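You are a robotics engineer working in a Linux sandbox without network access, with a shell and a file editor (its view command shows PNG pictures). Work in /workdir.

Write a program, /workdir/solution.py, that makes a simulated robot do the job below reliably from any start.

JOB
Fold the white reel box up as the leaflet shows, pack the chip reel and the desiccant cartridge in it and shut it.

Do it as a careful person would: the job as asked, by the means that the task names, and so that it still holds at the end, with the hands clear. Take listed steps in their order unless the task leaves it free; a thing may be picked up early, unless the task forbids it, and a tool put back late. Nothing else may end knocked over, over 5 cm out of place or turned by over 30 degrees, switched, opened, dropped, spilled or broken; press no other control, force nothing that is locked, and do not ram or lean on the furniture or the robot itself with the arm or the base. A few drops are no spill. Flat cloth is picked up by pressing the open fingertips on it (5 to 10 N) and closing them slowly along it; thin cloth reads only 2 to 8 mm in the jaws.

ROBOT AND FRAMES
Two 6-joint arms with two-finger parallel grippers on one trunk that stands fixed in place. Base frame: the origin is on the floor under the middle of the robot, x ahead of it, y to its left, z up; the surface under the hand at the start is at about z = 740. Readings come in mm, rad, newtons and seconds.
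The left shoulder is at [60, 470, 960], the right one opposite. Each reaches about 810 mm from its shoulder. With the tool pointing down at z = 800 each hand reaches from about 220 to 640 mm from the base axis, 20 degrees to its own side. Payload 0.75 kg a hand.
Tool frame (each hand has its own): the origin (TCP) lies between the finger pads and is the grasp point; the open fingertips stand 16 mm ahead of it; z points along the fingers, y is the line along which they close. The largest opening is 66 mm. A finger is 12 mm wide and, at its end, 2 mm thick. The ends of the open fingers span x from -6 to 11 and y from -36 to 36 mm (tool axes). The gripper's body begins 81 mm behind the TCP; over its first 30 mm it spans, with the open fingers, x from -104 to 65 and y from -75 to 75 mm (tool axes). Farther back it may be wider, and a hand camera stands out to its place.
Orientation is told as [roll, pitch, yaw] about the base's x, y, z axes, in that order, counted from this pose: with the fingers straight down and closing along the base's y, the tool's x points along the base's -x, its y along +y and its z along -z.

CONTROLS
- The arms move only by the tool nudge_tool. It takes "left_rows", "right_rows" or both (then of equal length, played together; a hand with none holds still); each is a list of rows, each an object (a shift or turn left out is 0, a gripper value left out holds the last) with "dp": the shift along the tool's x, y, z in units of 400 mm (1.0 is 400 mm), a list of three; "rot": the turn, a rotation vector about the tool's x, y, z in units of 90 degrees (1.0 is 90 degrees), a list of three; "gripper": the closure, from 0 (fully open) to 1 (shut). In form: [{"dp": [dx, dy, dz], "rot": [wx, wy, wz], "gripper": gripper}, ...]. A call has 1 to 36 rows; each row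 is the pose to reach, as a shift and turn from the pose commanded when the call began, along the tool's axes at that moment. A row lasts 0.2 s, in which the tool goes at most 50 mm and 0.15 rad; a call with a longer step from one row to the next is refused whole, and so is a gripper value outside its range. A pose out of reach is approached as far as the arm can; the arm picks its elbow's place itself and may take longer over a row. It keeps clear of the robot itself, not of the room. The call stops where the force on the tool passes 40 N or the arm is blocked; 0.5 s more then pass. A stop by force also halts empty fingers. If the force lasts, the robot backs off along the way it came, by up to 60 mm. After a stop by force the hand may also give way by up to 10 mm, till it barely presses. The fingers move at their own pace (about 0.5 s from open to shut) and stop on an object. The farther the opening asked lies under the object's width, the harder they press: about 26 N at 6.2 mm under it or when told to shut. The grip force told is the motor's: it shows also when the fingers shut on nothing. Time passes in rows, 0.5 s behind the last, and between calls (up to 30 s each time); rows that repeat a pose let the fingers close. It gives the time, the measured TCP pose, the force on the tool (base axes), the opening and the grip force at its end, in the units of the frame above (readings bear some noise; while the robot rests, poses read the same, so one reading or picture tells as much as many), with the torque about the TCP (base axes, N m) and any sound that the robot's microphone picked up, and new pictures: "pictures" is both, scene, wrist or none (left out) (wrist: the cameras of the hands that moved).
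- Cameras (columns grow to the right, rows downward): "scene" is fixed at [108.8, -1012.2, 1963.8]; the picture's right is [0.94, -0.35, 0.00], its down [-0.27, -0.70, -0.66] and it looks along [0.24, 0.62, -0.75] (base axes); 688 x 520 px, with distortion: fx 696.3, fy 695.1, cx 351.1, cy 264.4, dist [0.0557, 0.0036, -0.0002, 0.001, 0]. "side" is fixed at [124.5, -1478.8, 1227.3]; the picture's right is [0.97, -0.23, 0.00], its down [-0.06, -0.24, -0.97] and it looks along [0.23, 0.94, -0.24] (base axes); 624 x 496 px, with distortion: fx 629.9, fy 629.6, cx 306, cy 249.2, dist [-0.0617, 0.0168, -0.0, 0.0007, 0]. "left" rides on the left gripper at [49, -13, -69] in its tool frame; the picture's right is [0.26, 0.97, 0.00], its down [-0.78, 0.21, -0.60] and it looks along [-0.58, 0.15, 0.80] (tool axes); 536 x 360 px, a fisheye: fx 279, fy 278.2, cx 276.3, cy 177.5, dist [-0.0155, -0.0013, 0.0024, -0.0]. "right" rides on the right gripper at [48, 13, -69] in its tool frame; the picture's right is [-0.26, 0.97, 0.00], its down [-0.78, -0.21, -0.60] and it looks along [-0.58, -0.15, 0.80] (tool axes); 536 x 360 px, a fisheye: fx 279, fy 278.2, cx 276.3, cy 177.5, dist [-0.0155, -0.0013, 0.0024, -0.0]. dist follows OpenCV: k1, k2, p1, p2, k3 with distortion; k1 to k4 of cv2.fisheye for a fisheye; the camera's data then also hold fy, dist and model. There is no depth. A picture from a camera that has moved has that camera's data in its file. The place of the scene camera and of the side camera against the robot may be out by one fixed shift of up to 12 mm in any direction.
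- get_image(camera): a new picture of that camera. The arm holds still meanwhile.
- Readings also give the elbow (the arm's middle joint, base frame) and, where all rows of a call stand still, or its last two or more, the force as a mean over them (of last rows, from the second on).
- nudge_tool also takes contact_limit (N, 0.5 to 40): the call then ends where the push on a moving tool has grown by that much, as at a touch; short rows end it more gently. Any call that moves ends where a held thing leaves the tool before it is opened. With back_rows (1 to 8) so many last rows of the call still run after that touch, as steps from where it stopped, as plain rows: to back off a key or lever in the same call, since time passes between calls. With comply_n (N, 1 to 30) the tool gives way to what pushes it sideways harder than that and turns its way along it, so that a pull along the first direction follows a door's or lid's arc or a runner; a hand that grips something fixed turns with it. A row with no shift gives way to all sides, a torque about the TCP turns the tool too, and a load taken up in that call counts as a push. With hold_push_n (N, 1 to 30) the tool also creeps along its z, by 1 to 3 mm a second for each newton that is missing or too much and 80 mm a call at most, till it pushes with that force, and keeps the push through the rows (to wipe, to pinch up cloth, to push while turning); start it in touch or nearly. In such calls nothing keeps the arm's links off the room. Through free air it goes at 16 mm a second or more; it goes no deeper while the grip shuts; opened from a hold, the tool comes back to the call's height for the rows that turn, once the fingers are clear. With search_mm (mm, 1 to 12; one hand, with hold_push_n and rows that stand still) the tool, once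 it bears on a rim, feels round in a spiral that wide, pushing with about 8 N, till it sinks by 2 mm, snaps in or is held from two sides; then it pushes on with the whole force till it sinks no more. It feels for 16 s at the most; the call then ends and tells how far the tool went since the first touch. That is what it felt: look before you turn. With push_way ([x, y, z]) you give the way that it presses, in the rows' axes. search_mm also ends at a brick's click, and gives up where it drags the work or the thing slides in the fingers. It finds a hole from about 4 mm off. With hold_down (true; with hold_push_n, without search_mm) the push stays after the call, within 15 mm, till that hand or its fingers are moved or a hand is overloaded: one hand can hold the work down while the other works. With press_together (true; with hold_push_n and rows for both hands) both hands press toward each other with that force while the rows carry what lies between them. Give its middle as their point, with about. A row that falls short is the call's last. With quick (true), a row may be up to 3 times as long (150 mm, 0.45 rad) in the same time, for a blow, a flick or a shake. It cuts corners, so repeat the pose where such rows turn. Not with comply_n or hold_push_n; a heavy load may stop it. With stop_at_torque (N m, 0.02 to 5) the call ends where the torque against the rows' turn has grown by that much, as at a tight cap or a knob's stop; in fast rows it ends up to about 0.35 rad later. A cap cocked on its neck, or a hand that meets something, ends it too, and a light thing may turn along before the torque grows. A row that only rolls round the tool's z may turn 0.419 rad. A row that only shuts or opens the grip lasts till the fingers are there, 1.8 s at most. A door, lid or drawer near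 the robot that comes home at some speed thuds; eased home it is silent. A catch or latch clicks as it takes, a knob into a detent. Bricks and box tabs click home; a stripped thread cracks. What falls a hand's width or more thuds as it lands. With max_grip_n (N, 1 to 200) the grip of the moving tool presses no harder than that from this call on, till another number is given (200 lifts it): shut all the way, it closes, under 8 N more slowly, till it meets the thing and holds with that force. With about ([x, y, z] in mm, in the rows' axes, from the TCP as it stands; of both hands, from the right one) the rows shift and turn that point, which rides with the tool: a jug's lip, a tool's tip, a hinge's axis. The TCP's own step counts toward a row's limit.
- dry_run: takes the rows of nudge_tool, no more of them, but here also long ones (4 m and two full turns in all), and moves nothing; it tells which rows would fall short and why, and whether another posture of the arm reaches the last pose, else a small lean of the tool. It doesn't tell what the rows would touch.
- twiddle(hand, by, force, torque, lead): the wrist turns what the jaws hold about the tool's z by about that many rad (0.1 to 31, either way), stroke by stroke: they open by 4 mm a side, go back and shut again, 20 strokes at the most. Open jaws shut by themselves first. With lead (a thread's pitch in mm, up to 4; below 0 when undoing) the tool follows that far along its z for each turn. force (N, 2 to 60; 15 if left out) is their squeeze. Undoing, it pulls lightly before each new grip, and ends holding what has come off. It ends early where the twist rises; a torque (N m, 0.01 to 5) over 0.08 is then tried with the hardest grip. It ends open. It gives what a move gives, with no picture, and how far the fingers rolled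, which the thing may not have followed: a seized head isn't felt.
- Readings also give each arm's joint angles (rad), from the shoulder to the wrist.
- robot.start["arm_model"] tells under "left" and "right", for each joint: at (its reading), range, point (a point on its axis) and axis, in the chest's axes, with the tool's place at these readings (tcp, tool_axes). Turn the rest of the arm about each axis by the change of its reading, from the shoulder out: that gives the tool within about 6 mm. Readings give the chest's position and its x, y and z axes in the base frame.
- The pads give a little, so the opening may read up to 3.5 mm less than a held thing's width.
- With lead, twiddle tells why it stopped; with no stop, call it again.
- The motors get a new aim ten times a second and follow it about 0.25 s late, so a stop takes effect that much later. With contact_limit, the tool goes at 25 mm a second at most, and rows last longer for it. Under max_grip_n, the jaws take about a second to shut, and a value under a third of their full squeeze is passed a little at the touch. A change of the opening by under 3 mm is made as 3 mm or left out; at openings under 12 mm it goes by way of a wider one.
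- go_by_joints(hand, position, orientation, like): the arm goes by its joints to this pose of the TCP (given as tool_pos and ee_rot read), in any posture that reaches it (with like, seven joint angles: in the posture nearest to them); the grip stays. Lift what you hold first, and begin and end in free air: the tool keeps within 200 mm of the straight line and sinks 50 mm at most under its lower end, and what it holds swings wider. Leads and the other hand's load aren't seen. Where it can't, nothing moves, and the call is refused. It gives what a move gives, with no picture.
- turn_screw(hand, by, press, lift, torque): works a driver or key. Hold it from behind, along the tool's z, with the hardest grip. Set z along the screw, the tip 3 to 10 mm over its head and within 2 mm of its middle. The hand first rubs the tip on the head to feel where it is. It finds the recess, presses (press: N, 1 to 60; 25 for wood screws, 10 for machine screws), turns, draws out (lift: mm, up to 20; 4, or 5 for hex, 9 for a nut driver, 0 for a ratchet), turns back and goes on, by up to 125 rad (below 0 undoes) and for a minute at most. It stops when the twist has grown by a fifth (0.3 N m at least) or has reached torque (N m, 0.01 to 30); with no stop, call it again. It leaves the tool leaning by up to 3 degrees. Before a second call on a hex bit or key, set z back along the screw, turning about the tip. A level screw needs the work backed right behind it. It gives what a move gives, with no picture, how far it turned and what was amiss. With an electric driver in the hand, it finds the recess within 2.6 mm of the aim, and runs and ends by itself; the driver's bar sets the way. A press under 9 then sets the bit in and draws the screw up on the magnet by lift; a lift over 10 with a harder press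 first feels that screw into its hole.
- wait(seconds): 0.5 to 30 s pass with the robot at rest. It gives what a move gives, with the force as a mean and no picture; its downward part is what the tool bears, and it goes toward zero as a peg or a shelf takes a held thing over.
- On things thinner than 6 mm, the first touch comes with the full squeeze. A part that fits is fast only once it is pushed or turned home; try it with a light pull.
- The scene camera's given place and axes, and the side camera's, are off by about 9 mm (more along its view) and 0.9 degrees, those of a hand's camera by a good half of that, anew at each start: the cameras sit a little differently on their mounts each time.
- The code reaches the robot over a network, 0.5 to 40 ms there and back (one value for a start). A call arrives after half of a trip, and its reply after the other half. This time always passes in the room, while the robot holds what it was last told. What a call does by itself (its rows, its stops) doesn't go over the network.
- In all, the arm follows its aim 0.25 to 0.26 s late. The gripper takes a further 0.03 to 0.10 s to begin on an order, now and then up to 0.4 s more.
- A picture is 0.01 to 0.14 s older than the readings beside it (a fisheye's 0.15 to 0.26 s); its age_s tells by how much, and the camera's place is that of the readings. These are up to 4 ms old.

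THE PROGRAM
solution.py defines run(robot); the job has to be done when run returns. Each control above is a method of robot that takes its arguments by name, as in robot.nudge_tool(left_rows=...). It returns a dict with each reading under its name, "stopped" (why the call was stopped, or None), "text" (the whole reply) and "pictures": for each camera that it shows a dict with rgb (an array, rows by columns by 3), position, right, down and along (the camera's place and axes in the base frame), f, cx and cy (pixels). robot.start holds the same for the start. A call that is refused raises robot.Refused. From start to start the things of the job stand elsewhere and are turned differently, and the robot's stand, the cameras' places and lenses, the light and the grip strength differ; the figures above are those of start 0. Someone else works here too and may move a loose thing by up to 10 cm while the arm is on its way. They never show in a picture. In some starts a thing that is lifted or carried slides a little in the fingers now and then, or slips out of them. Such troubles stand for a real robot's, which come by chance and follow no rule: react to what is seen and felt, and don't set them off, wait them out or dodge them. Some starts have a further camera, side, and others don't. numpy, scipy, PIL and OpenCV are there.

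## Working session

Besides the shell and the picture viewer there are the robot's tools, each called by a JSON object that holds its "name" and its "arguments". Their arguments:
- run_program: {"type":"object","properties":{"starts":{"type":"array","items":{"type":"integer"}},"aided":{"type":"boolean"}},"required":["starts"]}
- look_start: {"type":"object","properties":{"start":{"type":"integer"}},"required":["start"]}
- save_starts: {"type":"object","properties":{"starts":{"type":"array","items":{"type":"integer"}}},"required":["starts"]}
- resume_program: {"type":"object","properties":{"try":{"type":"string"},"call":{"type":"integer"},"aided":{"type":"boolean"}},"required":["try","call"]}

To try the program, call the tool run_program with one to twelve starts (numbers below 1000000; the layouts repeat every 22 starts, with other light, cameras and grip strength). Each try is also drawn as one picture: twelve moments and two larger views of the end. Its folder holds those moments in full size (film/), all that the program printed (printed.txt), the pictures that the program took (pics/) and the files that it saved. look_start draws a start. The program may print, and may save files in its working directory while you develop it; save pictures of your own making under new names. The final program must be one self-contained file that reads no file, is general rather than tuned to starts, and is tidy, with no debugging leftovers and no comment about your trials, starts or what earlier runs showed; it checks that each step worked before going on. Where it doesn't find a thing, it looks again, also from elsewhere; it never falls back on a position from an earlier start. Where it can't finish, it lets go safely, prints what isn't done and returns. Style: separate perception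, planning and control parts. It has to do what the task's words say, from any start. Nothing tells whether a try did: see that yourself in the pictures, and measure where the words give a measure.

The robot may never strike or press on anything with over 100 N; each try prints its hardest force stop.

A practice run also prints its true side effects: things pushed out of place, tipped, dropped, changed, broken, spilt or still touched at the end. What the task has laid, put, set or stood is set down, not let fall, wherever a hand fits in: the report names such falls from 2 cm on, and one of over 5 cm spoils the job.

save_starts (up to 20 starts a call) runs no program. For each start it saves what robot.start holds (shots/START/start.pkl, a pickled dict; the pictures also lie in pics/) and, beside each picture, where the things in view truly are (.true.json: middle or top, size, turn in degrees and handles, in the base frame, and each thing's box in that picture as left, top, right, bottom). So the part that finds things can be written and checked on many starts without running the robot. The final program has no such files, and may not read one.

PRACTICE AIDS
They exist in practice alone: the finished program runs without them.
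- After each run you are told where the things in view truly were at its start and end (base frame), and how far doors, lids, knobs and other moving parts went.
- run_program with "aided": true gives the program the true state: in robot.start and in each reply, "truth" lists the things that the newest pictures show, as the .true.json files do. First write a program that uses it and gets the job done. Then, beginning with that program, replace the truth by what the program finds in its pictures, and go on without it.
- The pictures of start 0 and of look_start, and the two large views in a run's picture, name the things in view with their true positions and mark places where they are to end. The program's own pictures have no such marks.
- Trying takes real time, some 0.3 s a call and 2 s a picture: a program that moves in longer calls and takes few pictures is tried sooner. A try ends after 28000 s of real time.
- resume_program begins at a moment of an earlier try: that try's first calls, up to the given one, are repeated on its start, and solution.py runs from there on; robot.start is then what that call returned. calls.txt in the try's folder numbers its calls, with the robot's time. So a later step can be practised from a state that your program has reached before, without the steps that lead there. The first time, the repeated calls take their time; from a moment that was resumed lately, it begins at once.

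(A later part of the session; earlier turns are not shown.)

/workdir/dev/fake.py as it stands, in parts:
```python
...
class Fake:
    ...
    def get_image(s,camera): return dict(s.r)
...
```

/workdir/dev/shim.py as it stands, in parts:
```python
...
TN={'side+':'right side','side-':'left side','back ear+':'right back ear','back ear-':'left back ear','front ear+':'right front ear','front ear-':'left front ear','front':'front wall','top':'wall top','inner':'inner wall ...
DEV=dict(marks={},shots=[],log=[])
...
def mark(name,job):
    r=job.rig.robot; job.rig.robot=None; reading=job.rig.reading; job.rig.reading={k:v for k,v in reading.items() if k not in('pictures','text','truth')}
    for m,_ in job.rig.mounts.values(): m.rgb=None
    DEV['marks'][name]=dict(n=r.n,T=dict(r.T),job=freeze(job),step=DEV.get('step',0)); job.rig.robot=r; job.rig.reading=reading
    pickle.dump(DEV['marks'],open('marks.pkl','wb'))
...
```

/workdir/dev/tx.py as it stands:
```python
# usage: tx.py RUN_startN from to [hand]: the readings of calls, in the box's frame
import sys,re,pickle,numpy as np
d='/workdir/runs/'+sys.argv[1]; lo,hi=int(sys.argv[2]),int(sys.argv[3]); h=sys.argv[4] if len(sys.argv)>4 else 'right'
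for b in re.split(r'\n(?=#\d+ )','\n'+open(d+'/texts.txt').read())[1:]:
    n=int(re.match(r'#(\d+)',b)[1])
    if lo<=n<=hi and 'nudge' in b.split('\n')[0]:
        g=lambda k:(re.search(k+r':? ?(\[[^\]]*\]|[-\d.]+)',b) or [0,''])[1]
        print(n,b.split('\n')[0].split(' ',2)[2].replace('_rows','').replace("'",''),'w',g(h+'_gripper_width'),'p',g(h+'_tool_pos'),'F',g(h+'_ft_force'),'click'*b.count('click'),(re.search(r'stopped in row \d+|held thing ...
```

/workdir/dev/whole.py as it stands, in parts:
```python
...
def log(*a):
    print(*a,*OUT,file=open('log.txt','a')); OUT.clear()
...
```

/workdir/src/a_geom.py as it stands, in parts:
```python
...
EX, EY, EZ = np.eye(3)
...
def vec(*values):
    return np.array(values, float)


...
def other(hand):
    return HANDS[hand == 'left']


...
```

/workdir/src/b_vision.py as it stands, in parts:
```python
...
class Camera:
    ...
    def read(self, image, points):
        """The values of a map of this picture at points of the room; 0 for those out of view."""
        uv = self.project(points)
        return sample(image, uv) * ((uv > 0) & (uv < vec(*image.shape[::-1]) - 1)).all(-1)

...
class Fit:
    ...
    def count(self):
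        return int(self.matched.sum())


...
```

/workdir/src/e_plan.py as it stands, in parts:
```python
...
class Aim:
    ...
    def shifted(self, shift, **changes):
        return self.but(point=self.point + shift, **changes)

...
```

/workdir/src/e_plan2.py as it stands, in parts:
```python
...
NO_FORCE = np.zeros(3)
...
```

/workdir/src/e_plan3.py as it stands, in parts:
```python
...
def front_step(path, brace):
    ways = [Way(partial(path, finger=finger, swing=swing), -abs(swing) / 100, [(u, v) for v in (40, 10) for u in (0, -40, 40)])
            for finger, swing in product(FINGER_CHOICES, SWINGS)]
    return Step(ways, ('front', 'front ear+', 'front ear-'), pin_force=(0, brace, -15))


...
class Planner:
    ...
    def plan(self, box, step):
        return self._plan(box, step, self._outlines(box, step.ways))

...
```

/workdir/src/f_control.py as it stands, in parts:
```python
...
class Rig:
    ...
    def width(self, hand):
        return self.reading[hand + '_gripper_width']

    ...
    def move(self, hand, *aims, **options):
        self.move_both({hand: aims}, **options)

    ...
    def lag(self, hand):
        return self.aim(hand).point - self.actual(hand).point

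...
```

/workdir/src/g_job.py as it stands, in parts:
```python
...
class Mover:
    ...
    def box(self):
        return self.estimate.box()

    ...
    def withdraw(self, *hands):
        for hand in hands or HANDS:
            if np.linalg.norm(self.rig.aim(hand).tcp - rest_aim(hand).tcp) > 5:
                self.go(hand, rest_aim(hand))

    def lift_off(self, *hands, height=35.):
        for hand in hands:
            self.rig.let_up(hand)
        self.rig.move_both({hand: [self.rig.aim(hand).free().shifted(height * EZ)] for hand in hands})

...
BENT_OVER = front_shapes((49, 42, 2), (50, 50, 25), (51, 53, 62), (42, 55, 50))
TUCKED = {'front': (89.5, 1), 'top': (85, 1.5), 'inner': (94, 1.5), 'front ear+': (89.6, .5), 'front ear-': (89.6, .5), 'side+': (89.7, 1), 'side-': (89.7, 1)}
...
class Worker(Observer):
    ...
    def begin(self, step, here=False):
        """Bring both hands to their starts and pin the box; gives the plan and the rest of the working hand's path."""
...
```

```bash
cd /workdir && dev/pk 45; python3 dev/lg.py '112_start24'; python3 dev/tx.py 109_start24 425 442 right
```

```text
r0 47 31 1 89 87 92 90 at [-182 71] lag [0 -1 0] o [41 3] F [-2 -1 3] [1 -2 17] E(-1,1,0.0)
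r1 55 32 1 89 87 92 89 at [-146 71] lag [1 -2 -0] o [41 3] F [-10 -5 3] [2 -3 19] E(-1,1,0.0)
r2 78 33 1 89 89 92 89 at [-117 73] lag [1 -1 2] o [41 3] F [-7 -6 2] [1 -3 18] E(-1,1,0.0)
r3 90 56 4 90 90 92 89 at [-98 63] lag [2 1 4] o [41 3] F [-7 -8 8] [1 -3 18] E(-1,1,0.0)
r4 90 71 11 90 90 92 89 at [-96 58] lag [2 3 0] o [41 3] F [-3 -3 18] [2 -3 17] E(-1,1,0.0)
r5 90 98 20 90 90 91 90 at [-96 48] lag [2 4 1] o [41 3] F [-4 -1 18] [2 -2 17] E(-1,1,0.0)
r6 90 98 24 90 90 91 90 at [-88 43] lag [1 0 2] o [41 3] F [-4 -1 12] [1 -2 19] E(-1,1,0.0)
r0 90 98 35 90 90 91 90 at [-83 35] lag [1 -0 2] o [41 3] F [-1 -2 9] [1 -2 20] E(-1,1,0.0)
r1 90 98 43 90 90 91 90 at [-85 30] lag [1 -0 1] o [41 3] F [-6 -5 8] [-0 -1 20] E(-1,1,0.0)
r2 90 98 52 90 90 91 90 at [-87 25] lag [1 -0 1] o [42 3] F [-8 -6 8] [3 -4 16] E(-1,1,0.0)
r3 88 97 48 90 90 91 90 at [-95 16] lag [4 1 6] o [42 3] F [-11 -10 5] [2 -3 17] E(-1,1,0.0)
r4 88 97 49 90 90 91 90 at [-94 4] lag [3 0 3] o [42 3] F [-1 -0 8] [3 -4 17] E(-1,1,0.0)
r5 89 91 70 90 90 91 90 at [-101 4] lag [2 -1 3] o [42 3] F [12 12 -5] [2 -2 20] E(-1,-0,0.0)
r0 89 89 73 90 90 91 90 at [-101 4] lag [3 -1 3] o [361 319] F [1 2 -5] [9 -1 3] E(-0,1,-0.1)
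r1 90 71 109 90 90 91 90 at [-108 5] lag [1 -0 2] o [361 319] F [10 10 -6] [8 -1 2] E(-1,-0,-0.1)
r2 90 73 108 90 90 91 90 at [-108 8] lag [-1 1 -1] o [361 319] F [-10 -11 3] [8 -1 2] E(-3,-0,-0.1)
r3 90 74 107 90 90 91 90 at [-108 8] lag [-1 1 -2] o [361 319] F [-10 -12 4] [8 -0 2] E(-3,-0,-1.1)
r4 90 74 107 90 90 91 90 at [-109 14] lag [-4 -0 -7] o [361 319] F [-8 -12 9] [8 -0 2] E(-4,-2,-1.1)
r5 90 74 106 90 90 91 90 at [-110 16] lag [-6 0 -10] o [361 319] F [-9 -12 10] [9 -0 1] E(-5,-3,-2.1)
r6 90 74 106 90 90 91 90 at [-110 16] lag [-6 0 -10] o [361 319] F [-9 -14 10] [8 -2 2] E(-5,-3,-2.1)
r7 90 74 106 90 90 91 90 at [-110 16] lag [-6 0 -10] o [361 319] F [-9 -13 10] [9 -2 2] E(-5,-3,-2.1)
r8 90 74 107 90 90 91 90 at [-108 9] lag [-2 -1 -3] o [361 319] F [12 13 -4] [8 -0 1] E(-3,-2,-1.1)
r9 90 73 107 90 90 91 90 at [-108 5] lag [-1 1 1] o [361 319] F [13 12 -5] [9 -1 2] E(-3,1,-0.1)
r0 90 76 102 90 90 91 90 at [-101 4] lag [2 1 3] o [361 319] F [-10 -10 4] [9 -1 2] E(-3,1,-0.1)
r1 90 78 102 90 90 91 90 at [-109 5] lag [2 -2 2] o [361 319] F [12 12 -0] [9 -1 2] E(-0,-2,-0.1)
r2 90 78 102 90 90 91 90 at [-109 8] lag [1 -3 -1] o [361 319] F [-10 -10 4] [9 -0 2] E(-1,-3,-1.1)
r3 90 79 102 90 90 91 90 at [-109 8] lag [1 -2 -2] o [361 319] F [-10 -10 5] [8 -1 2] E(-1,-3,-1.1)
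r4 90 79 102 90 90 91 90 at [-109 15] lag [-3 -3 -9] o [361 319] F [-10 -12 10] [8 -1 2] E(-3,-5,-1.1)
r5 90 79 102 90 90 91 90 at [-110 18] lag [-5 -2 -11] o [361 319] F [-10 -14 12] [8 -2 3] E(-4,-5,-2.1)
r6 90 79 102 90 90 91 90 at [-110 17] lag [-5 -2 -11] o [361 319] F [-10 -14 11] [8 -1 2] E(-4,-5,-2.1)
r7 90 79 102 90 90 91 90 at [-110 17] lag [-5 -2 -11] o [361 319] F [-9 -12 10] [8 -0 2] E(-4,-5,-2.1)
r8 90 79 102 90 90 91 90 at [-108 11] lag [-1 -4 -4] o [361 319] F [12 13 -4] [8 -1 2] E(-2,-5,-1.1)
r9 90 78 102 90 90 91 90 at [-108 6] lag [-0 0 1] o [361 319] F [13 11 -6] [8 -1 2] E(-3,-0,-0.1)
r0 90 78 101 90 90 91 90 at [-102 4] lag [1 1 3] o [361 319] F [-10 -11 6] [8 -1 2] E(-3,-0,-0.1)
r1 90 79 101 90 90 91 90 at [-108 5] lag [2 -2 2] o [362 319] F [10 12 -5] [8 -1 2] E(-0,-2,-1.1)
r2 90 79 101 90 90 91 90 at [-108 8] lag [-0 -1 -2] o [362 319] F [-10 -10 3] [8 -0 2] E(-3,-1,-1.1)
r3 90 80 101 90 90 91 90 at [-108 9] lag [0 -1 -3] o [362 319] F [-9 -10 4] [8 -0 2] E(-3,-1,-1.1)
r4 90 80 101 90 90 91 90 at [-109 16] lag [-4 -2 -9] o [362 319] F [-11 -13 9] [8 -1 2] E(-4,-4,-1.1)
r5 90 80 101 90 90 91 90 at [-110 17] lag [-6 -1 -11] o [362 319] F [-10 -14 10] [8 -1 2] E(-6,-5,-2.1)
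r6 90 80 101 90 90 91 90 at [-110 17] lag [-6 -1 -11] o [362 319] F [-9 -13 11] [8 -2 2] E(-6,-5,-2.1)
r7 90 80 101 90 90 91 90 at [-110 17] lag [-6 -1 -11] o [362 319] F [-9 -13 11] [9 -2 2] E(-6,-5,-2.1)
r8 90 80 101 90 90 91 90 at [-108 11] lag [-1 -3 -4] o [362 319] F [11 14 -4] [9 -0 3] E(-3,-4,-0.1)
r9 90 80 101 90 90 91 90 at [-108 6] lag [-0 2 1] o [362 319] F [13 12 -7] [8 0 2] E(-4,1,-0.1)
r0 90 80 100 90 90 91 90 at [-97 8] lag [-1 0 1] o [362 319] F [-8 -8 2] [8 -1 2] E(-4,-0,-0.1)
r1 90 80 100 90 90 91 90 at [-97 89] lag [-2 -0 1] o [362 319] F [2 2 -6] [8 -1 3] E(-4,-1,-0.1)
===== 112_start24
#406 carry to 464 15 24
#406 tuck {0.42 r f1s-12} <c> <c>
425 {right: 36} w 41.0 p [513.1, -98.3, 791.2] F [-1.3, 2.9, 14.9]  
426 {right: 3} w 28.2 p [506.6, -85.8, 785.8] F [-8.2, -5.6, 10.9]  
427 {right: 17} w 24.6 p [505.5, -76.6, 760.9] F [5.6, 6.6, -2.5]  
428 {left: 4} w 24.6 p [505.3, -76.5, 761.0] F [5.2, 6.0, -3.1]  
429 {left: 26} w 23.7 p [505.8, -77.0, 761.0] F [5.5, 6.7, -3.1]  
430 {right: 19} w 8.3 p [512.0, -83.9, 762.2] F [12.5, 11.7, -6.0]  
431 {right: 20} w 8.0 p [511.5, -83.9, 762.0] F [7.5, 8.0, -5.5]  
432 {right: 20} w 8.0 p [512.0, -82.8, 762.2] F [14.0, 11.6, -6.2]  
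433 {right: 10} w 29.1 p [506.9, -72.0, 847.5] F [-0.3, -0.1, -5.1]  
434 {right: 13} w 65.9 p [392.1, -374.7, 1067.6] F [7.7, 0.8, 1.5]  
435 {right: 19} w 65.9 p [497.7, -77.8, 919.3] F [-9.7, -9.0, -2.0]  
438 {right: 19} w 65.9 p [390.7, -375.5, 1068.3] F [8.1, 1.3, 1.5]  
439 {left: 14} w 65.9 p [389.4, -375.0, 1068.7] F [8.1, 1.8, 2.2]  
442 {left: 15} w 65.9 p [389.4, -374.9, 1068.7] F [6.8, 0.5, 2.2]  
```

```bash
cd /workdir && cat dev/tx.py dev/ts.py dev/lg.py; sed -n 1,200p src/a_geom.py | sed -n 150,200p; grep -n "click" runs/112_start24/*.txt | cut -c1-200 | head; ls runs/112_start24
```

```text
# usage: tx.py RUN_startN from to [hand]: the readings of calls, in the box's frame
import sys,re,pickle,numpy as np
d='/workdir/runs/'+sys.argv[1]; lo,hi=int(sys.argv[2]),int(sys.argv[3]); h=sys.argv[4] if len(sys.argv)>4 else 'right'
for b in re.split(r'\n(?=#\d+ )','\n'+open(d+'/texts.txt').read())[1:]:
    n=int(re.match(r'#(\d+)',b)[1])
    if lo<=n<=hi and 'nudge' in b.split('\n')[0]:
        g=lambda k:(re.search(k+r':? ?(\[[^\]]*\]|[-\d.]+)',b) or [0,''])[1]
        print(n,b.split('\n')[0].split(' ',2)[2].replace('_rows','').replace("'",''),'w',g(h+'_gripper_width'),'p',g(h+'_tool_pos'),'F',g(h+'_ft_force'),'click'*b.count('click'),(re.search(r'stopped in row \d+|held thing',b) or [''])[0])
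# usage: ts.py RUN_startN from to name... : true angles at each picture (only when they change)
import sys,pickle
S,_=pickle.load(open('/workdir/runs/%s/rec.pkl'%sys.argv[1],'rb')); lo,hi=int(sys.argv[2]),int(sys.argv[3]); last=None
for i,s in enumerate(S):
    if lo<=s['n']<=hi and s['true']:
        v=[round(s['true'][2].get(n,-99)) for n in sys.argv[4:]]
        if v!=last: print('#%d(%d)'%(s['n'],i),*v,end=' | ')
        last=v
print()
# usage: lg.py RUN_startN [from to] : compact log
import sys,re,glob,numpy as np
for d in sorted(glob.glob('/workdir/runs/'+sys.argv[1])):
    print('=====',d.split('/')[-1]); t=open(d+'/log.txt').read(); lo,hi=(int(sys.argv[2]),int(sys.argv[3])) if len(sys.argv)>3 else (0,9999)
    if len(sys.argv)<5: t=re.sub(r' ?[lrs]\d+:(0\.[6789]\d|1\.00)','',t)
    E=np.array([[float(v) for v in m] for m in re.findall(r'E\((\S+?),(\S+?),(\S+?)\)',t)] or [[0,0,0]]); g=np.median(E,0)
    t=re.sub(r' ?E\((\S+?),(\S+?),(\S+?)\)',lambda m:(lambda d:' E(%.0f,%.0f,%.0f)'%tuple(d) if (abs(d)>[2.5,2.5,1]).any() else '')(np.array([float(v) for v in m.groups()])-g),t); t=re.sub(r'\[\d+ -?\d+ y-?\d+ \]','',t); t=re.sub(r' s\d+:0\.\d\d','',t)
    t=re.sub(r'\n +=>',' =>',t); t=re.sub(r'\n +\n','\n',t); t=re.sub(r' t\d+ ',' ',t); t=re.sub(r'~[012]/','/',t)
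    t=re.sub(r'<STOP stopped in row (\d+) \((.)\w+ hand\): (?:the )?(\w+)[^>]*>',r'<STOP \2\1 \3>',t); t=re.sub(r'!!stopped in row.*?at (\d+) N.*?measured one',r'!!\1N',t)
    t=t.replace('back ear','bE').replace('front ear','fE').replace('turn_ear','ear').replace(' <held thing>','').replace('<click>','<c>'); t=re.sub(r'(\d)\.\d\b',r'\1',t)
    t=re.sub(r'front=(\S+) top=(\S+) inner=',r'\1 \2 ',t); last={}
    def off(m):
        k,v=m[1],(int(m[2]),int(m[3])); o=last.get(k); last[k]=v
        return '' if o and abs(o[1]-v[1])<4 or k in('top','inner') or v[0]<-5 else m[0]
    t=re.sub(r' OFF (\S+) (-?\d+)/(-?\d+)',off,t); t=re.sub(r'  +',' ',t)
    for l in t.splitlines():
        m=re.match(r'#(\d+)',l)
        if l.startswith('END'): print(l[:17])
        elif (lo<=int(m[1])<=hi if m else len(sys.argv)>4): print(re.sub(r'(\S+)( .*=> )\1=',r'\1\2',l))

def joint_margin(q):
    return np.minimum(q - LOWEST, HIGHEST - q).min(-1)


def inverse(hand, p, R):
    """Joint angles for poses of the TCP, and their margin to the limits (negative: out of reach)."""
    x, y, z = np.moveaxis(p - WRIST * R[..., 2] - SHOULDER[hand], -1, 0)
    cosine = (x * x + y * y + z * z - UPPER_ARM ** 2 - FOREARM ** 2) / (2 * UPPER_ARM * FOREARM)
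    waist, bend = np.arctan2(y, x), np.arccos(np.clip(cosine, -1, 1))
    upper = np.arctan2(np.hypot(x, y), z) - np.arctan2(FOREARM * np.sin(bend), UPPER_ARM + FOREARM * np.cos(bend))
    M = np.swapaxes(about_z(waist) @ about_y(upper + bend), -1, -2) @ R
    q = np.stack([waist, upper - ELBOW_OFFSET, bend + ELBOW_OFFSET, np.arctan2(M[..., 1, 2], M[..., 0, 2]),
                  np.arccos(np.clip(M[..., 2, 2], -1, 1)), np.arctan2(M[..., 2, 1], -M[..., 2, 0])], -1)
    return q, joint_margin(q) - 3 * np.maximum(cosine - 1, 0)


class Kinematics:
    """An arm with its errors: six joint offsets, a shift of its foot and two tilts of it."""
    USUAL = vec(0, 0, 0, 0, 0, 0, 0, 0, 4.5, 0, 0)
    SPREAD = vec(.015, .02, .02, .035, .025, .035, 3, 3, 3, .005, .005)

    def __init__(self, hand, errors):
        self.hand, self.offsets = hand, errors[:6]
        self.tilt = rot([errors[9], errors[10], 0])
        self.shift = SHOULDER[hand] - self.tilt @ SHOULDER[hand] + errors[6:9]

    def pose(self, q):
        posture = Posture(self.hand, q + self.offsets)
        return posture.p @ self.tilt.T + self.shift, self.tilt @ posture.R

    def joints(self, p, R):
        q, margin = inverse(self.hand, (p - self.shift) @ self.tilt, self.tilt.T @ R)
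        return q - self.offsets, np.where(margin < -.2, margin, joint_margin(q - self.offsets))

    def twists(self, q):
        """How each error moves the hand."""
        posture = Posture(self.hand, q + self.offsets)
        return np.array([twist(a, o) for a, o in zip(*posture.joint_lines())]
                        + [slide(a) for a in np.eye(3)] + [twist(a, posture.shoulder) for a in (EX, EY)])


# ======================================================================================================
# Models: the box
# ======================================================================================================

CARD = 3.
INNER_FACE, FRONT_EDGE = 103.6, 221.
SIDE_U, EAR_V, WALL_V, WALL, LID_V, FLAP_V, WING_U = 106.5, 108.2, 111.6, 51.6, 162.5, 375.6, 102.


runs/112_start24/log.txt:3:#406 t1030 tuck  r2:0.83 r3:0.82 {0.42 r f1s-12 E(-1,1,0.0)} <held thing> <click> <click>
runs/112_start24/texts.txt:1286:heard: click, click
calls.txt
film
film.png
log.txt
marks.pkl
peek.txt
pics
printed.txt
rec.pkl
solution.py
texts.txt
```

```bash
cd /workdir && cat > dev/tuckan.py <<'E'
# usage: tuckan.py GLOB : per tuck, pinch widths and clicks
import sys,re,glob
for d in sorted(sum((glob.glob('/workdir/runs/'+g) for g in sys.argv[1:]),[])):
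    try: t=open(d+'/log.txt').read(); B=re.split(r'\n(?=#\d+ )','\n'+open(d+'/texts.txt').read())[1:]
    except OSError: continue
    L=[l for l in t.splitlines() if re.match(r'#\d+ t\d+ (tuck|seat)',l)]
    if not L: continue
    out=[]
    for l in L:
        n=int(re.match(r'#(\d+)',l)[1]); m=re.findall(r'\{(\S+) (\w) (\S+)',l)
        if not m: continue
        e,h,w=m[-1]; h={'l':'left','r':'right'}[h]
        later=[int(x) for x in re.findall(r'^#(\d+)',t,re.M) if int(x)>n+1 and not re.search(r'^#%s t\d+ (carry|drag)[^\n]*\n(   [^\n]*\n)*#%d '%(x,n),t,re.M)]
        end=min(later) if later else 9999; s=''
        for b in B:
            k=int(re.match(r'#(\d+)',b)[1])
            if n<k<=end and 'nudge' in b.split('\n')[0]:
                wd=float(re.search(h+r'_gripper_width:? ?([-\d.]+)',b)[1]); c=b.count('click')
                if 6<wd<13 or c: s+=' %.1f%s'%(wd,'c'*c)
        out.append('%s %s %s:%s'%(l.split()[2],h[0],w,s))
    print(d.split('/')[-1],' | '.join(out), re.findall(r'front=\S+/(\S+) top=\S+/(\S+) inner=\S+/(\S+)',t)[-2:-1])
E
python3 dev/tuckan.py '09*' '10*' '11*'
```

```text
091_start0 tuck r f1s12: 12.5 8.2 | tuck r f1s12: | tuck r f1s12: | tuck r f1s12: | seat_tabs r f1l0: | tuck r f1s12: | tuck r f1s12: | seat_tabs r f1l0: | seat_tabs r f1l0: [('39.2', '57.3', '39.2')]
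091_start1 tuck r f1s12: | tuck r f1s12: 8.4 30.7cc | seat_tabs r f1l0: [('89.4', '89.5', '89.7')]
091_start21 tuck r f1s12: 8.4 | tuck r f1s12: | tuck r f1s12: | tuck r f1s12: | seat_tabs r f1l0: | seat_tabs r f1l0: | seat_tabs r f1l0: [('13.4', '78.5', '93.1')]
091_start5 tuck r f1s12: | tuck r f1s12: 8.5 | tuck r f1s12: | tuck r f1s12: | tuck r f1s12: [('30.4', '43.7', '44.1')]
091_start6 tuck r f1s12: 8.2 | tuck r f1s12: | tuck r f1s12: | tuck r f1s12: | tuck r f1s12: | tuck r f1s12: | seat_tabs r f1l0: | tuck r f1s12: | tuck r f1s12: | seat_tabs r f1l0: | tuck r f1s12: | tuck r f1s12: | seat_tabs r f1l0: [('40.2', '60.0', '33.8')]
091_start7 tuck r f1s12: 8.1 30.3cc | tuck r f1s12: 8.1 | seat_tabs r f-1l0: [('89.4', '88.4', '90.8')]
092_start0 tuck r f1s12: 8.2 9.8 15.6cc []
093_start0 tuck r f1s0: 8.2 8.6 9.8cc 9.0 []
096_start1 tuck r f1s0: 8.4cc []
097_start6 tuck r f1s12: 8.2cc []
100_start0 tuck r f1s12: 8.2 | tuck r f1s12: 8.2cc | seat_tabs r f1l0: [('89.4', '89.1', '90.1')]
100_start1 tuck r f1s0: 8.1cc | seat_tabs r f1l0: [('89.4', '89.4', '89.8')]
100_start21 tuck r f-1s0: | tuck r f-1s0: | tuck r f-1s0: | tuck r f-1s0: | tuck r f-1s0: [('51.1', '52.0', '6.4')]
100_start4 tuck r f1s0: 8.1cc | seat_tabs r f1l0: [('89.4', '89.5', '89.7')]
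100_start5 tuck r f1s0: 8.5 | seat_tabs r f1l0: | seat_tabs r f1l0: | seat_tabs r f1l0: [('89.7', '70.0', '107.9')]
100_start6 tuck r f1s0: 8.2cc | seat_tabs r f1l0: [('89.4', '89.1', '90.1')]
100_start7 tuck r f1s0: 8.1cc | seat_tabs r f1l0: [('89.4', '88.9', '90.3')]
102_start21 tuck r f-1s0: []
103_start5 tuck r f1s0: 9.4 8.5 []
104_start5 tuck r f1s0: 8.3 8.5 8.5 []
105_start0 tuck r f1s12: 8.2 8.2cc []
109_start22 tuck r f1s0: 8.0 8.4cc | seat_tabs r f1l0: [('89.4', '89.5', '89.7')]
109_start23 tuck r f1s0: 8.1 8.1cc | seat_tabs r f1l0: [('89.4', '89.7', '89.5')]
109_start24 tuck r f1s-12: 8.3 8.0 8.0 | tuck r f1s12: | tuck r f1s12: | tuck r f1s12: | tuck r f1s12: | tuck r f1s12: [('52.3', '39.2', '80.8')]
109_start25 tuck r f1s0: 8.1 8.1cc | seat_tabs r f1l0: [('89.4', '89.4', '89.8')]
109_start27 tuck r f1s12: 8.2 8.2cc | seat_tabs r f1l0: [('89.4', '89.7', '89.5')]
109_start29 tuck r f1s12: 8.1 8.1 8.1cc | seat_tabs r f-1l0: [('89.4', '89.0', '90.2')]
109_start34 tuck r f1s12: 8.5 8.5 8.5cc | seat_tabs r f1l0: [('89.4', '89.3', '89.9')]
109_start40 tuck r f1s12: 8.5 8.5 8.5 | seat_tabs r f1l0: 65.7cc [('89.4', '89.3', '89.9')]
109_start43 tuck r f1s12: 8.2 8.2 8.2 | seat_tabs r f1l0: 66.0cc [('89.4', '89.5', '89.7')]
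112_start24 tuck r f1s-12: 8.3 8.3 9.0 9.6 12.8 12.8 12.8 9.0 8.3 8.3 8.3 9.0 9.6 12.5 12.8 12.8 9.0 8.3 8.3 8.3 9.0cc 9.6 12.5 12.5 12.5 9.0 8.3 []
```

```bash
cd /workdir && cat > dev/t3.py <<'E'
def tab(job,tag,h):
    r=DEV['robot']; r.get_image(camera='scene')
    if any(TN[n] not in r.new for n in('front','top','inner')): r.get_image(camera=h)
    f,t,i=(r.T[TN[n]]['now'] for n in('front','top','inner')); a=np.radians(np.cumsum([f,t,i])); L=vec(51.1,6.5,52)
    print(tag,f,t,i,''.join('?' for n in('front','top','inner') if TN[n] not in r.new),'tab v%.1f z%.1f'%(-111.6-L@np.cos(a),L@np.sin(a)+.8),'w',job.rig.width(h),'g',job.rig.reading[h+'_gripper_force'],'lag',(job.rig.lag(h)@job.box.R).round(),'c',job.rig.clicks,file=open('peek.txt','a'))
def trial(robot,job):
    DEV['job']=s=job; s.rig.clicks=0
    plan, (over, down, pinch, leave) = s.begin(front_step(partial(tuck_path, again=False), 3)); h=plan.hand
    s.estimate.outcomes = TUCKED, *BENT_OVER
    s.rig.move(h,*over); s.rig.move(h,*down); s.lift_off(other(h)); s.withdraw(other(h))
    s.plan0=(h,pinch,leave); mark('pinch',s)
    tab(s,'down',h)
    for _ in range(3):
        s.rig.move(h,*pinch); tab(s,'pinch',h)
    s.rig.move(h,pinch[0]); tab(s,'open',h)
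E
dev/mk "free whole t3" 109_start24 406; grep -n "def mark" -A8 dev/shim.py
```

```text
call 406
26:def mark(name,job):
27-    r=job.rig.robot; job.rig.robot=None; reading=job.rig.reading; job.rig.reading={k:v for k,v in reading.items() if k not in('pictures','text','truth')}
28-    for m,_ in job.rig.mounts.values(): m.rgb=None
29-    DEV['marks'][name]=dict(n=r.n,T=dict(r.T),job=freeze(job),step=DEV.get('step',0)); job.rig.robot=r; job.rig.reading=reading
30-    pickle.dump(DEV['marks'],open('marks.pkl','wb'))
31-def freeze(o):
32-    if type(o).__name__ in globals() and hasattr(o,'__dict__') and type(o) is globals()[type(o).__name__]: return ('@obj',type(o).__name__,id(o),freeze(o.__dict__))
33-    if isinstance(o,dict): return {k:freeze(v) for k,v in o.items()}
34-    if isinstance(o,(list,tuple)): return type(o)(freeze(v) for v in o)
```

{"name": "resume_program", "arguments": {"try": "109_start24", "call": 406, "aided": true}}

```text
start 24: the program ran to its end; ended at 1109 s after 32 calls; force stops 0; side effects: ship box is still touched; ship box front is still touched; picture: runs/113_start24/film.png
truly, at the start (base frame, mm): white reel box middle [436.0, 159.0, 741.0], turned 26.0 degrees; chip reel middle [405.0, -290.0, 835.0], turned 1.0 degrees; white reel box inside top [435.0, 161.0, 743.0], turned 26.0 degrees; desiccant cartridge middle [554.0, 492.0, 748.0], turned -111.0 degrees; white reel box back wall middle [375.0, 283.0, 741.0], turned to -0.0 degrees (shut 90.0, open 0.0); white reel box right back ear middle [494.0, 340.0, 741.0], turned to 0.0 degrees (shut 90.0, open 0.0); white reel box left front ear middle [378.0, -22.0, 741.0], turned to 0.0 degrees (shut 90.0, open 0.0); white reel box lid middle [317.0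, 401.0, 741.0], turned to 0.0 degrees (shut 90.0, open 0.0); white reel box right side middle [554.0, 218.0, 741.0], turned to 0.0 degrees (shut 90.0, open 0.0); white reel box right lid wing middle [426.0, 458.0, 741.0], turned to 0.0 degrees (shut 90.0, open 0.0); white reel box left back ear middle [257.0, 224.0, 741.0], turned to 0.0 degrees (shut 90.0, open 0.0); white reel box left side middle [317.0, 101.0, 741.0], turned to 0.0 degrees (shut 90.0, open 0.0); white reel box wall top middle [509.0, 10.0, 741.0], turned to -0.0 degrees (shut 90.0, open 0.0); white reel box inner wall middle [521.0, -15.0, 741.0], turned to 0.0 degrees (shut 90.0, open 0.0); white reel box front wall middle [496.0, 36.0, 741.0], turned to -0.0 degrees (shut 90.0, open 0.0); white reel box left lid wing middle [206.0, 351.0, 741.0], turned to 0.0 degrees (shut 90.0, open 0.0)
truly, at the end (base frame, mm): white reel box middle [474.0, 12.0, 742.0], turned 23.0 degrees; chip reel middle [405.0, -290.0, 835.0], turned 1.0 degrees; white reel box inside top [473.0, 13.0, 743.0], turned 23.0 degrees; desiccant cartridge middle [558.0, 618.0, 748.0], turned -180.0 degrees; white reel box inner wall middle [515.0, -85.0, 769.0], turned to 104.2 degrees (shut 90.0, open 0.0); white reel box front wall middle [518.0, -91.0, 767.0], turned to 89.7 degrees (shut 90.0, open 0.0); white reel box wall top middle [517.0, -88.0, 793.0], turned to 74.7 degrees (shut 90.0, open 0.0); white reel box left front ear middle [446.0, -118.0, 767.0], turned to 89.6 degrees (shut 90.0, open 0.0); white reel box right front ear middle [587.0, -58.0, 766.0], turned to 89.6 degrees (shut 90.0, open 0.0); white reel box left side middle [376.0, -30.0, 767.0], turned to 90.1 degrees (shut 90.0, open 0.0); white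 reel box right side middle [571.0, 53.0, 767.0], turned to 91.4 degrees (shut 90.0, open 0.0); white reel box left back ear middle [359.0, 82.0, 767.0], turned to 87.6 degrees (shut 90.0, open 0.0); white reel box right back ear middle [501.0, 144.0, 766.0], turned to 85.1 degrees (shut 90.0, open 0.0); reel holder middle [403.0, -291.0, 761.0], turned -89.0 degrees; white reel box back wall middle [420.0, 138.0, 742.0], turned to -0.0 degrees (shut 90.0, open 0.0); box leaflet middle [748.0, 154.0, 873.0], turned -83.0 degrees
truly, parts that move: white reel box back wall turns from 90 (shut) to 0 (open) degrees: -0 at the start, -0.5 to -0 on the way, -0 at the end; white reel box right back ear turns from 90 (shut) to 0 (open) degrees: 0 at the start, 0 to 85.5 on the way, 85.1 at the end; white reel box left front ear turns from 90 (shut) to 0 (open) degrees: 0 at the start, 0 to 89.8 on the way, 89.6 at the end; white reel box lid turns from 90 (shut) to 0 (open) degrees: 0 at the start, 0 to 0 on the way, -0 at the end; white reel box right side turns from 90 (shut) to 0 (open) degrees: 0 at the start, 0 to 91.9 on the way, 91.4 at the end; white reel box right lid wing turns from 90 (shut) to 0 (open) degrees: 0 at the start, 0 to 1.3 on the way, 1.3 at the end; white reel box left back ear turns from 90 (shut) to 0 (open) degrees: 0 at the start, 0 to 88.1 on the way, 87.6 at the end; white reel box left side turns from 90 (shut) to 0 (open) degrees: 0 at the start, 0 to 90.1 on the way, 90.1 at the end
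```

```bash
cd /workdir && dev/pk 45
```

```text
down 88.8 89.6 72.9 tab v-89.5 z2.8 w 23.7 g 9.4 lag [3 -1 2] c 0
pinch 89.9 72.7 107.6 tab v-105.7 z1.8 w 8.3 g 31.8 lag [0 1 1] c 0
pinch 90.0 70.3 109.9 tab v-105.7 z2.1 w 8.0 g 33.2 lag [-0 3 1] c 0
pinch 89.9 72.5 107.7 tab v-105.6 z1.9 w 8.0 g 32.8 lag [-1 1 1] c 0
open 89.7 74.7 104.2 tab v-104.3 z1.7 w 22.1 g 0.5 lag [1 1 3] c 0
```

```bash
cd /workdir && python3 - <<'E'
s=open('dev/t3.py').read()
open('dev/tab.py','w').write(s[:s.index('def trial')])
E
cat > dev/t3.py <<'E'
def trial(robot,job):
    DEV['job']=s=job; s.rig.clicks=0
    if not hasattr(s,'plan0'):
        plan, (over, down, pinch, leave) = s.begin(front_step(partial(tuck_path, again=False), 3)); h=plan.hand
        s.estimate.outcomes = TUCKED, *BENT_OVER
        s.rig.move(h,*over); s.rig.move(h,*down); s.lift_off(other(h)); s.withdraw(other(h))
        s.plan0=(h,pinch,leave); mark('pinch',s)
    h,pinch,leave=s.plan0
    tab(s,'down',h)
    for _ in range(2):
        s.rig.move(h,pinch[0].shifted(5*EZ,force=NO_FORCE,hold=1),max_grip_n=200); tab(s,'up',h)
        s.rig.move(h,pinch[1].shifted(5*EZ,force=NO_FORCE,hold=4)); tab(s,'pinch',h)
        s.rig.move(h,pinch[1].shifted(5*EZ,force=-2*EZ,hold=2),max_grip_n=7); tab(s,'soft',h)
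        s.rig.move(h,pinch[1].shifted(2*EZ,force=-8*EZ,hold=1)); tab(s,'push8',h)
        s.rig.move(h,pinch[1].shifted(-2*EZ,force=-14*EZ,hold=1)); tab(s,'push14',h)
        if s.rig.clicks>=2: break
    s.rig.move(h,pinch[0],max_grip_n=200); tab(s,'open',h)
E
dev/mk "free whole tab t3" 113_start24 pinch
```

```text
call 429
```

{"name": "resume_program", "arguments": {"try": "109_start24", "call": 429, "aided": true}}

```text
start 24: the program ran to its end; ended at 1109 s after 23 calls; force stops 0; side effects: ship box is still touched; picture: runs/114_start24/film.png
truly, at the start (base frame, mm): white reel box middle [436.0, 159.0, 741.0], turned 26.0 degrees; chip reel middle [405.0, -290.0, 835.0], turned 1.0 degrees; white reel box inside top [435.0, 161.0, 743.0], turned 26.0 degrees; desiccant cartridge middle [554.0, 492.0, 748.0], turned -111.0 degrees; white reel box back wall middle [375.0, 283.0, 741.0], turned to -0.0 degrees (shut 90.0, open 0.0); white reel box right back ear middle [494.0, 340.0, 741.0], turned to 0.0 degrees (shut 90.0, open 0.0); white reel box left front ear middle [378.0, -22.0, 741.0], turned to 0.0 degrees (shut 90.0, open 0.0); white reel box lid middle [317.0, 401.0, 741.0], turned to 0.0 degrees (shut 90.0, open 0.0); white reel box right side middle [554.0, 218.0, 741.0], turned to 0.0 degrees (shut 90.0, open 0.0); white reel box right lid wing middle [426.0, 458.0, 741.0], turned to 0.0 degrees (shut 90.0, open 0.0); white reel box left back ear middle [257.0, 224.0, 741.0], turned to 0.0 degrees (shut 90.0, open 0.0); white reel box left side middle [317.0, 101.0, 741.0], turned to 0.0 degrees (shut 90.0, open 0.0); white reel box wall top middle [509.0, 10.0, 741.0], turned to -0.0 degrees (shut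 90.0, open 0.0); white reel box inner wall middle [521.0, -15.0, 741.0], turned to 0.0 degrees (shut 90.0, open 0.0); white reel box front wall middle [496.0, 36.0, 741.0], turned to -0.0 degrees (shut 90.0, open 0.0); white reel box left lid wing middle [206.0, 351.0, 741.0], turned to 0.0 degrees (shut 90.0, open 0.0)
truly, at the end (base frame, mm): white reel box middle [469.0, 13.0, 741.0], turned 23.0 degrees; chip reel middle [405.0, -290.0, 835.0], turned 1.0 degrees; white reel box inside top [469.0, 15.0, 743.0], turned 23.0 degrees; desiccant cartridge middle [558.0, 618.0, 748.0], turned -180.0 degrees; white reel box front wall middle [513.0, -90.0, 767.0], turned to 89.5 degrees (shut 90.0, open 0.0); white reel box inner wall middle [510.0, -83.0, 769.0], turned to 98.2 degrees (shut 90.0, open 0.0); white reel box wall top middle [511.0, -87.0, 793.0], turned to 80.9 degrees (shut 90.0, open 0.0); white reel box left front ear middle [440.0, -117.0, 767.0], turned to 89.6 degrees (shut 90.0, open 0.0); white reel box right front ear middle [582.0, -57.0, 766.0], turned to 89.6 degrees (shut 90.0, open 0.0); white reel box left side middle [371.0, -28.0, 767.0], turned to 90.0 degrees (shut 90.0, open 0.0); white reel box right side middle [567.0, 54.0, 767.0], turned to 91.4 degrees (shut 90.0, open 0.0); reel holder middle [403.0, -291.0, 761.0], turned -89.0 degrees; white reel box left back ear middle [355.0, 84.0, 767.0], turned to 87.8 degrees (shut 90.0, open 0.0); white reel box right back ear middle [498.0, 145.0, 766.0], turned to 85.3 degrees (shut 90.0, open 0.0); white reel box back wall middle [416.0, 140.0, 741.0], turned to -0.0 degrees (shut 90.0, open 0.0); box leaflet middle [748.0, 154.0, 873.0], turned -83.0 degrees
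truly, parts that move: white reel box back wall turns from 90 (shut) to 0 (open) degrees: -0 at the start, -0.2 to 0.1 on the way, -0 at the end; white reel box right back ear turns from 90 (shut) to 0 (open) degrees: 0 at the start, 0 to 85.5 on the way, 85.3 at the end; white reel box left front ear turns from 90 (shut) to 0 (open) degrees: 0 at the start, 0 to 89.8 on the way, 89.6 at the end; white reel box lid turns from 90 (shut) to 0 (open) degrees: 0 at the start, 0 to 0 on the way, -0 at the end; white reel box right side turns from 90 (shut) to 0 (open) degrees: 0 at the start, 0 to 91.9 on the way, 91.4 at the end; white reel box right lid wing turns from 90 (shut) to 0 (open) degrees: 0 at the start, 0 to 1.3 on the way, 1.3 at the end; white reel box left back ear turns from 90 (shut) to 0 (open) degrees: 0 at the start, 0 to 88.1 on the way, 87.8 at the end; white reel box left side turns from 90 (shut) to 0 (open) degrees: 0 at the start, 0 to 90.1 on the way, 90 at the end
```

```bash
cd /workdir && dev/pk 45
```

```text
down 88.8 89.8 72.5 tab v-89.3 z2.9 w 23.7 g 10.3 lag [4 -1 3] c 0
up 88.7 88.9 73.9 tab v-89.8 z2.8 w 23.4 g 8.5 lag [3 1 3] c 0
pinch 89.9 71.7 108.5 tab v-105.6 z2.0 w 8.3 g 28.0 lag [1 0 -0] c 0
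soft 89.9 72.1 108.0 tab v-105.5 z1.9 w 9.0 g 8.8 lag [1 1 -0] c 0
push8 89.8 74.8 105.4 tab v-105.5 z1.6 w 9.0 g 8.6 lag [4 2 5] c 0
push14 89.8 76.4 103.9 tab v-105.6 z1.5 w 9.0 g 8.4 lag [4 2 1] c 0
up 89.6 77.3 101.7 tab v-104.4 z1.4 w 21.8 g 0.1 lag [2 1 -1] c 0
pinch 89.7 78.5 101.9 tab v-105.6 z1.2 w 8.3 g 32.8 lag [2 -2 -1] c 0
soft 89.7 78.5 101.8 tab v-105.5 z1.2 w 9.0 g 8.6 lag [2 -2 -1] c 0
push8 89.6 80.9 99.5 tab v-105.5 z1.0 w 9.0 g 5.2 lag [4 -2 5] c 2
push14 89.6 80.9 99.5 tab v-105.5 z1.0 w 9.0 g 5.2 lag [4 -2 1] c 2
open 89.5 80.9 98.2 tab v-104.4 z1.0 w 21.8 g 0.1 lag [2 5 3] c 2
```

```bash
cd /workdir && python3 - <<'E'
s=open('dev/t3.py').read()
s=s[:s.index("    for _ in range(2)")]+'''    for _ in range(2):
        s.rig.move(h,pinch[0].shifted(9*EZ,force=NO_FORCE,hold=1),pinch[1].shifted(9*EZ,force=NO_FORCE,hold=4),max_grip_n=200); tab(s,'pinch',h)
        s.rig.move(h,pinch[1].shifted(9*EZ,force=-2*EZ,hold=2),max_grip_n=15); tab(s,'soft',h)
        for z,f in((8,5),(6,8),(4,11),(2,14),(0,17),(-2,20)):
            s.rig.move(h,pinch[1].shifted(z*EZ,force=-f*EZ,hold=1)); tab(s,'push%d %d'%(z+7,f),h)
        if s.rig.clicks>=2: break
    s.rig.move(h,pinch[0],max_grip_n=200); tab(s,'open',h)
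'''
open('dev/t3.py','w').write(s)
E
dev/mk "free whole tab t3" 113_start24 pinch
```

```text
call 429
```

{"name": "resume_program", "arguments": {"try": "109_start24", "call": 429, "aided": true}}

```text
start 24: the program ran to its end; ended at 1116 s after 35 calls; force stops 0; side effects: ship box is still touched; picture: runs/115_start24/film.png
truly, at the start (base frame, mm): white reel box middle [436.0, 159.0, 741.0], turned 26.0 degrees; chip reel middle [405.0, -290.0, 835.0], turned 1.0 degrees; white reel box inside top [435.0, 161.0, 743.0], turned 26.0 degrees; desiccant cartridge middle [554.0, 492.0, 748.0], turned -111.0 degrees; white reel box back wall middle [375.0, 283.0, 741.0], turned to -0.0 degrees (shut 90.0, open 0.0); white reel box right back ear middle [494.0, 340.0, 741.0], turned to 0.0 degrees (shut 90.0, open 0.0); white reel box left front ear middle [378.0, -22.0, 741.0], turned to 0.0 degrees (shut 90.0, open 0.0); white reel box lid middle [317.0, 401.0, 741.0], turned to 0.0 degrees (shut 90.0, open 0.0); white reel box right side middle [554.0, 218.0, 741.0], turned to 0.0 degrees (shut 90.0, open 0.0); white reel box right lid wing middle [426.0, 458.0, 741.0], turned to 0.0 degrees (shut 90.0, open 0.0); white reel box left back ear middle [257.0, 224.0, 741.0], turned to 0.0 degrees (shut 90.0, open 0.0); white reel box left side middle [317.0, 101.0, 741.0], turned to 0.0 degrees (shut 90.0, open 0.0); white reel box wall top middle [509.0, 10.0, 741.0], turned to -0.0 degrees (shut 90.0, open 0.0); white reel box inner wall middle [521.0, -15.0, 741.0], turned to 0.0 degrees (shut 90.0, open 0.0); white reel box front wall middle [496.0, 36.0, 741.0], turned to -0.0 degrees (shut 90.0, open 0.0); white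 reel box left lid wing middle [206.0, 351.0, 741.0], turned to 0.0 degrees (shut 90.0, open 0.0)
truly, at the end (base frame, mm): white reel box middle [468.0, 12.0, 741.0], turned 23.0 degrees; chip reel middle [405.0, -290.0, 835.0], turned 1.0 degrees; white reel box inside top [467.0, 14.0, 743.0], turned 23.0 degrees; desiccant cartridge middle [558.0, 618.0, 748.0], turned -180.0 degrees; white reel box front wall middle [512.0, -91.0, 767.0], turned to 89.5 degrees (shut 90.0, open 0.0); white reel box inner wall middle [509.0, -84.0, 769.0], turned to 98.8 degrees (shut 90.0, open 0.0); white reel box wall top middle [510.0, -88.0, 793.0], turned to 80.3 degrees (shut 90.0, open 0.0); white reel box right side middle [565.0, 53.0, 767.0], turned to 91.4 degrees (shut 90.0, open 0.0); white reel box left side middle [370.0, -30.0, 767.0], turned to 90.1 degrees (shut 90.0, open 0.0); reel holder middle [403.0, -291.0, 761.0], turned -89.0 degrees; white reel box left back ear middle [353.0, 82.0, 767.0], turned to 87.8 degrees (shut 90.0, open 0.0); white reel box right back ear middle [496.0, 144.0, 766.0], turned to 85.3 degrees (shut 90.0, open 0.0); white reel box back wall middle [414.0, 138.0, 741.0], turned to -0.0 degrees (shut 90.0, open 0.0); box leaflet middle [748.0, 154.0, 873.0], turned -83.0 degrees; white reel box lid flap middle [312.0, 377.0, 742.0], turned to 0.1 degrees (shut 90.0, open 0.0); white reel box right lid wing middle [474.0, 311.0, 742.0], turned to 1.2 degrees (shut 90.0, open 0.0)
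truly, parts that move: white reel box back wall turns from 90 (shut) to 0 (open) degrees: -0 at the start, -0.6 to -0 on the way, -0 at the end; white reel box right back ear turns from 90 (shut) to 0 (open) degrees: 0 at the start, 0 to 85.5 on the way, 85.3 at the end; white reel box left front ear turns from 90 (shut) to 0 (open) degrees: 0 at the start, 0 to 0 on the way, 0 at the end; white reel box lid turns from 90 (shut) to 0 (open) degrees: 0 at the start, 0 to 0 on the way, 0 at the end; white reel box right side turns from 90 (shut) to 0 (open) degrees: 0 at the start, 0 to 91.4 on the way, 91.4 at the end; white reel box right lid wing turns from 90 (shut) to 0 (open) degrees: 0 at the start, 0 to 1.2 on the way, 1.2 at the end; white reel box left back ear turns from 90 (shut) to 0 (open) degrees: 0 at the start, 0 to 88.1 on the way, 87.8 at the end; white reel box left side turns from 90 (shut) to 0 (open) degrees: 0 at the start, 0 to 90.1 on the way, 90.1 at the end
```

```bash
cd /workdir && dev/pk 45
```

```text
down 88.8 89.8 72.5 tab v-89.3 z2.9 w 23.7 g 10.3 lag [4 -1 3] c 0
pinch 89.9 73.0 107.2 tab v-105.6 z1.8 w 8.3 g 23.6 lag [1 -0 1] c 0
soft 89.9 73.4 106.8 tab v-105.6 z1.8 w 8.3 g 24.2 lag [2 0 1] c 0
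push15 5 89.8 73.8 106.5 tab v-105.6 z1.7 w 8.3 g 23.8 lag [3 1 1] c 0
push13 8 89.8 74.3 105.9 tab v-105.5 z1.7 w 8.3 g 23.7 lag [7 2 8] c 0
push11 11 89.8 74.9 105.4 tab v-105.6 z1.6 w 8.3 g 23.9 lag [6 2 7] c 0
push9 14 89.8 76.6 103.8 tab v-105.6 z1.4 w 8.3 g 23.8 lag [6 2 5] c 0
push7 17 89.7 77.8 102.6 tab v-105.6 z1.3 w 8.3 g 24.1 lag [6 1 3] c 0
push5 20 89.7 78.5 101.9 tab v-105.6 z1.2 w 8.3 g 23.8 lag [6 1 1] c 0
pinch 89.7 79.6 100.8 tab v-105.6 z1.1 w 8.3 g 32.7 lag [1 -2 -0] c 0
soft 89.7 79.7 100.7 tab v-105.6 z1.1 w 8.6 g 17.4 lag [1 -1 -0] c 0
push15 5 89.7 79.7 100.7 tab v-105.6 z1.1 w 8.6 g 17.1 lag [1 -1 -1] c 0
push13 8 89.7 80.2 100.2 tab v-105.6 z1.0 w 8.6 g 17.3 lag [1 -1 -3] c 2
push11 11 89.7 80.2 100.2 tab v-105.6 z1.0 w 8.6 g 16.4 lag [1 -1 -3] c 2
push9 14 89.7 80.2 100.2 tab v-105.6 z1.0 w 9.0 g 15.2 lag [2 -1 2] c 2
push7 17 89.7 80.2 100.2 tab v-105.6 z1.0 w 8.6 g 14.5 lag [3 -1 3] c 2
push5 20 89.7 80.2 100.2 tab v-105.6 z1.0 w 8.6 g 14.3 lag [3 -1 1] c 2
open 89.5 80.3 98.8 tab v-104.4 z1.1 w 21.4 g 0.1 lag [2 5 2] c 2
```

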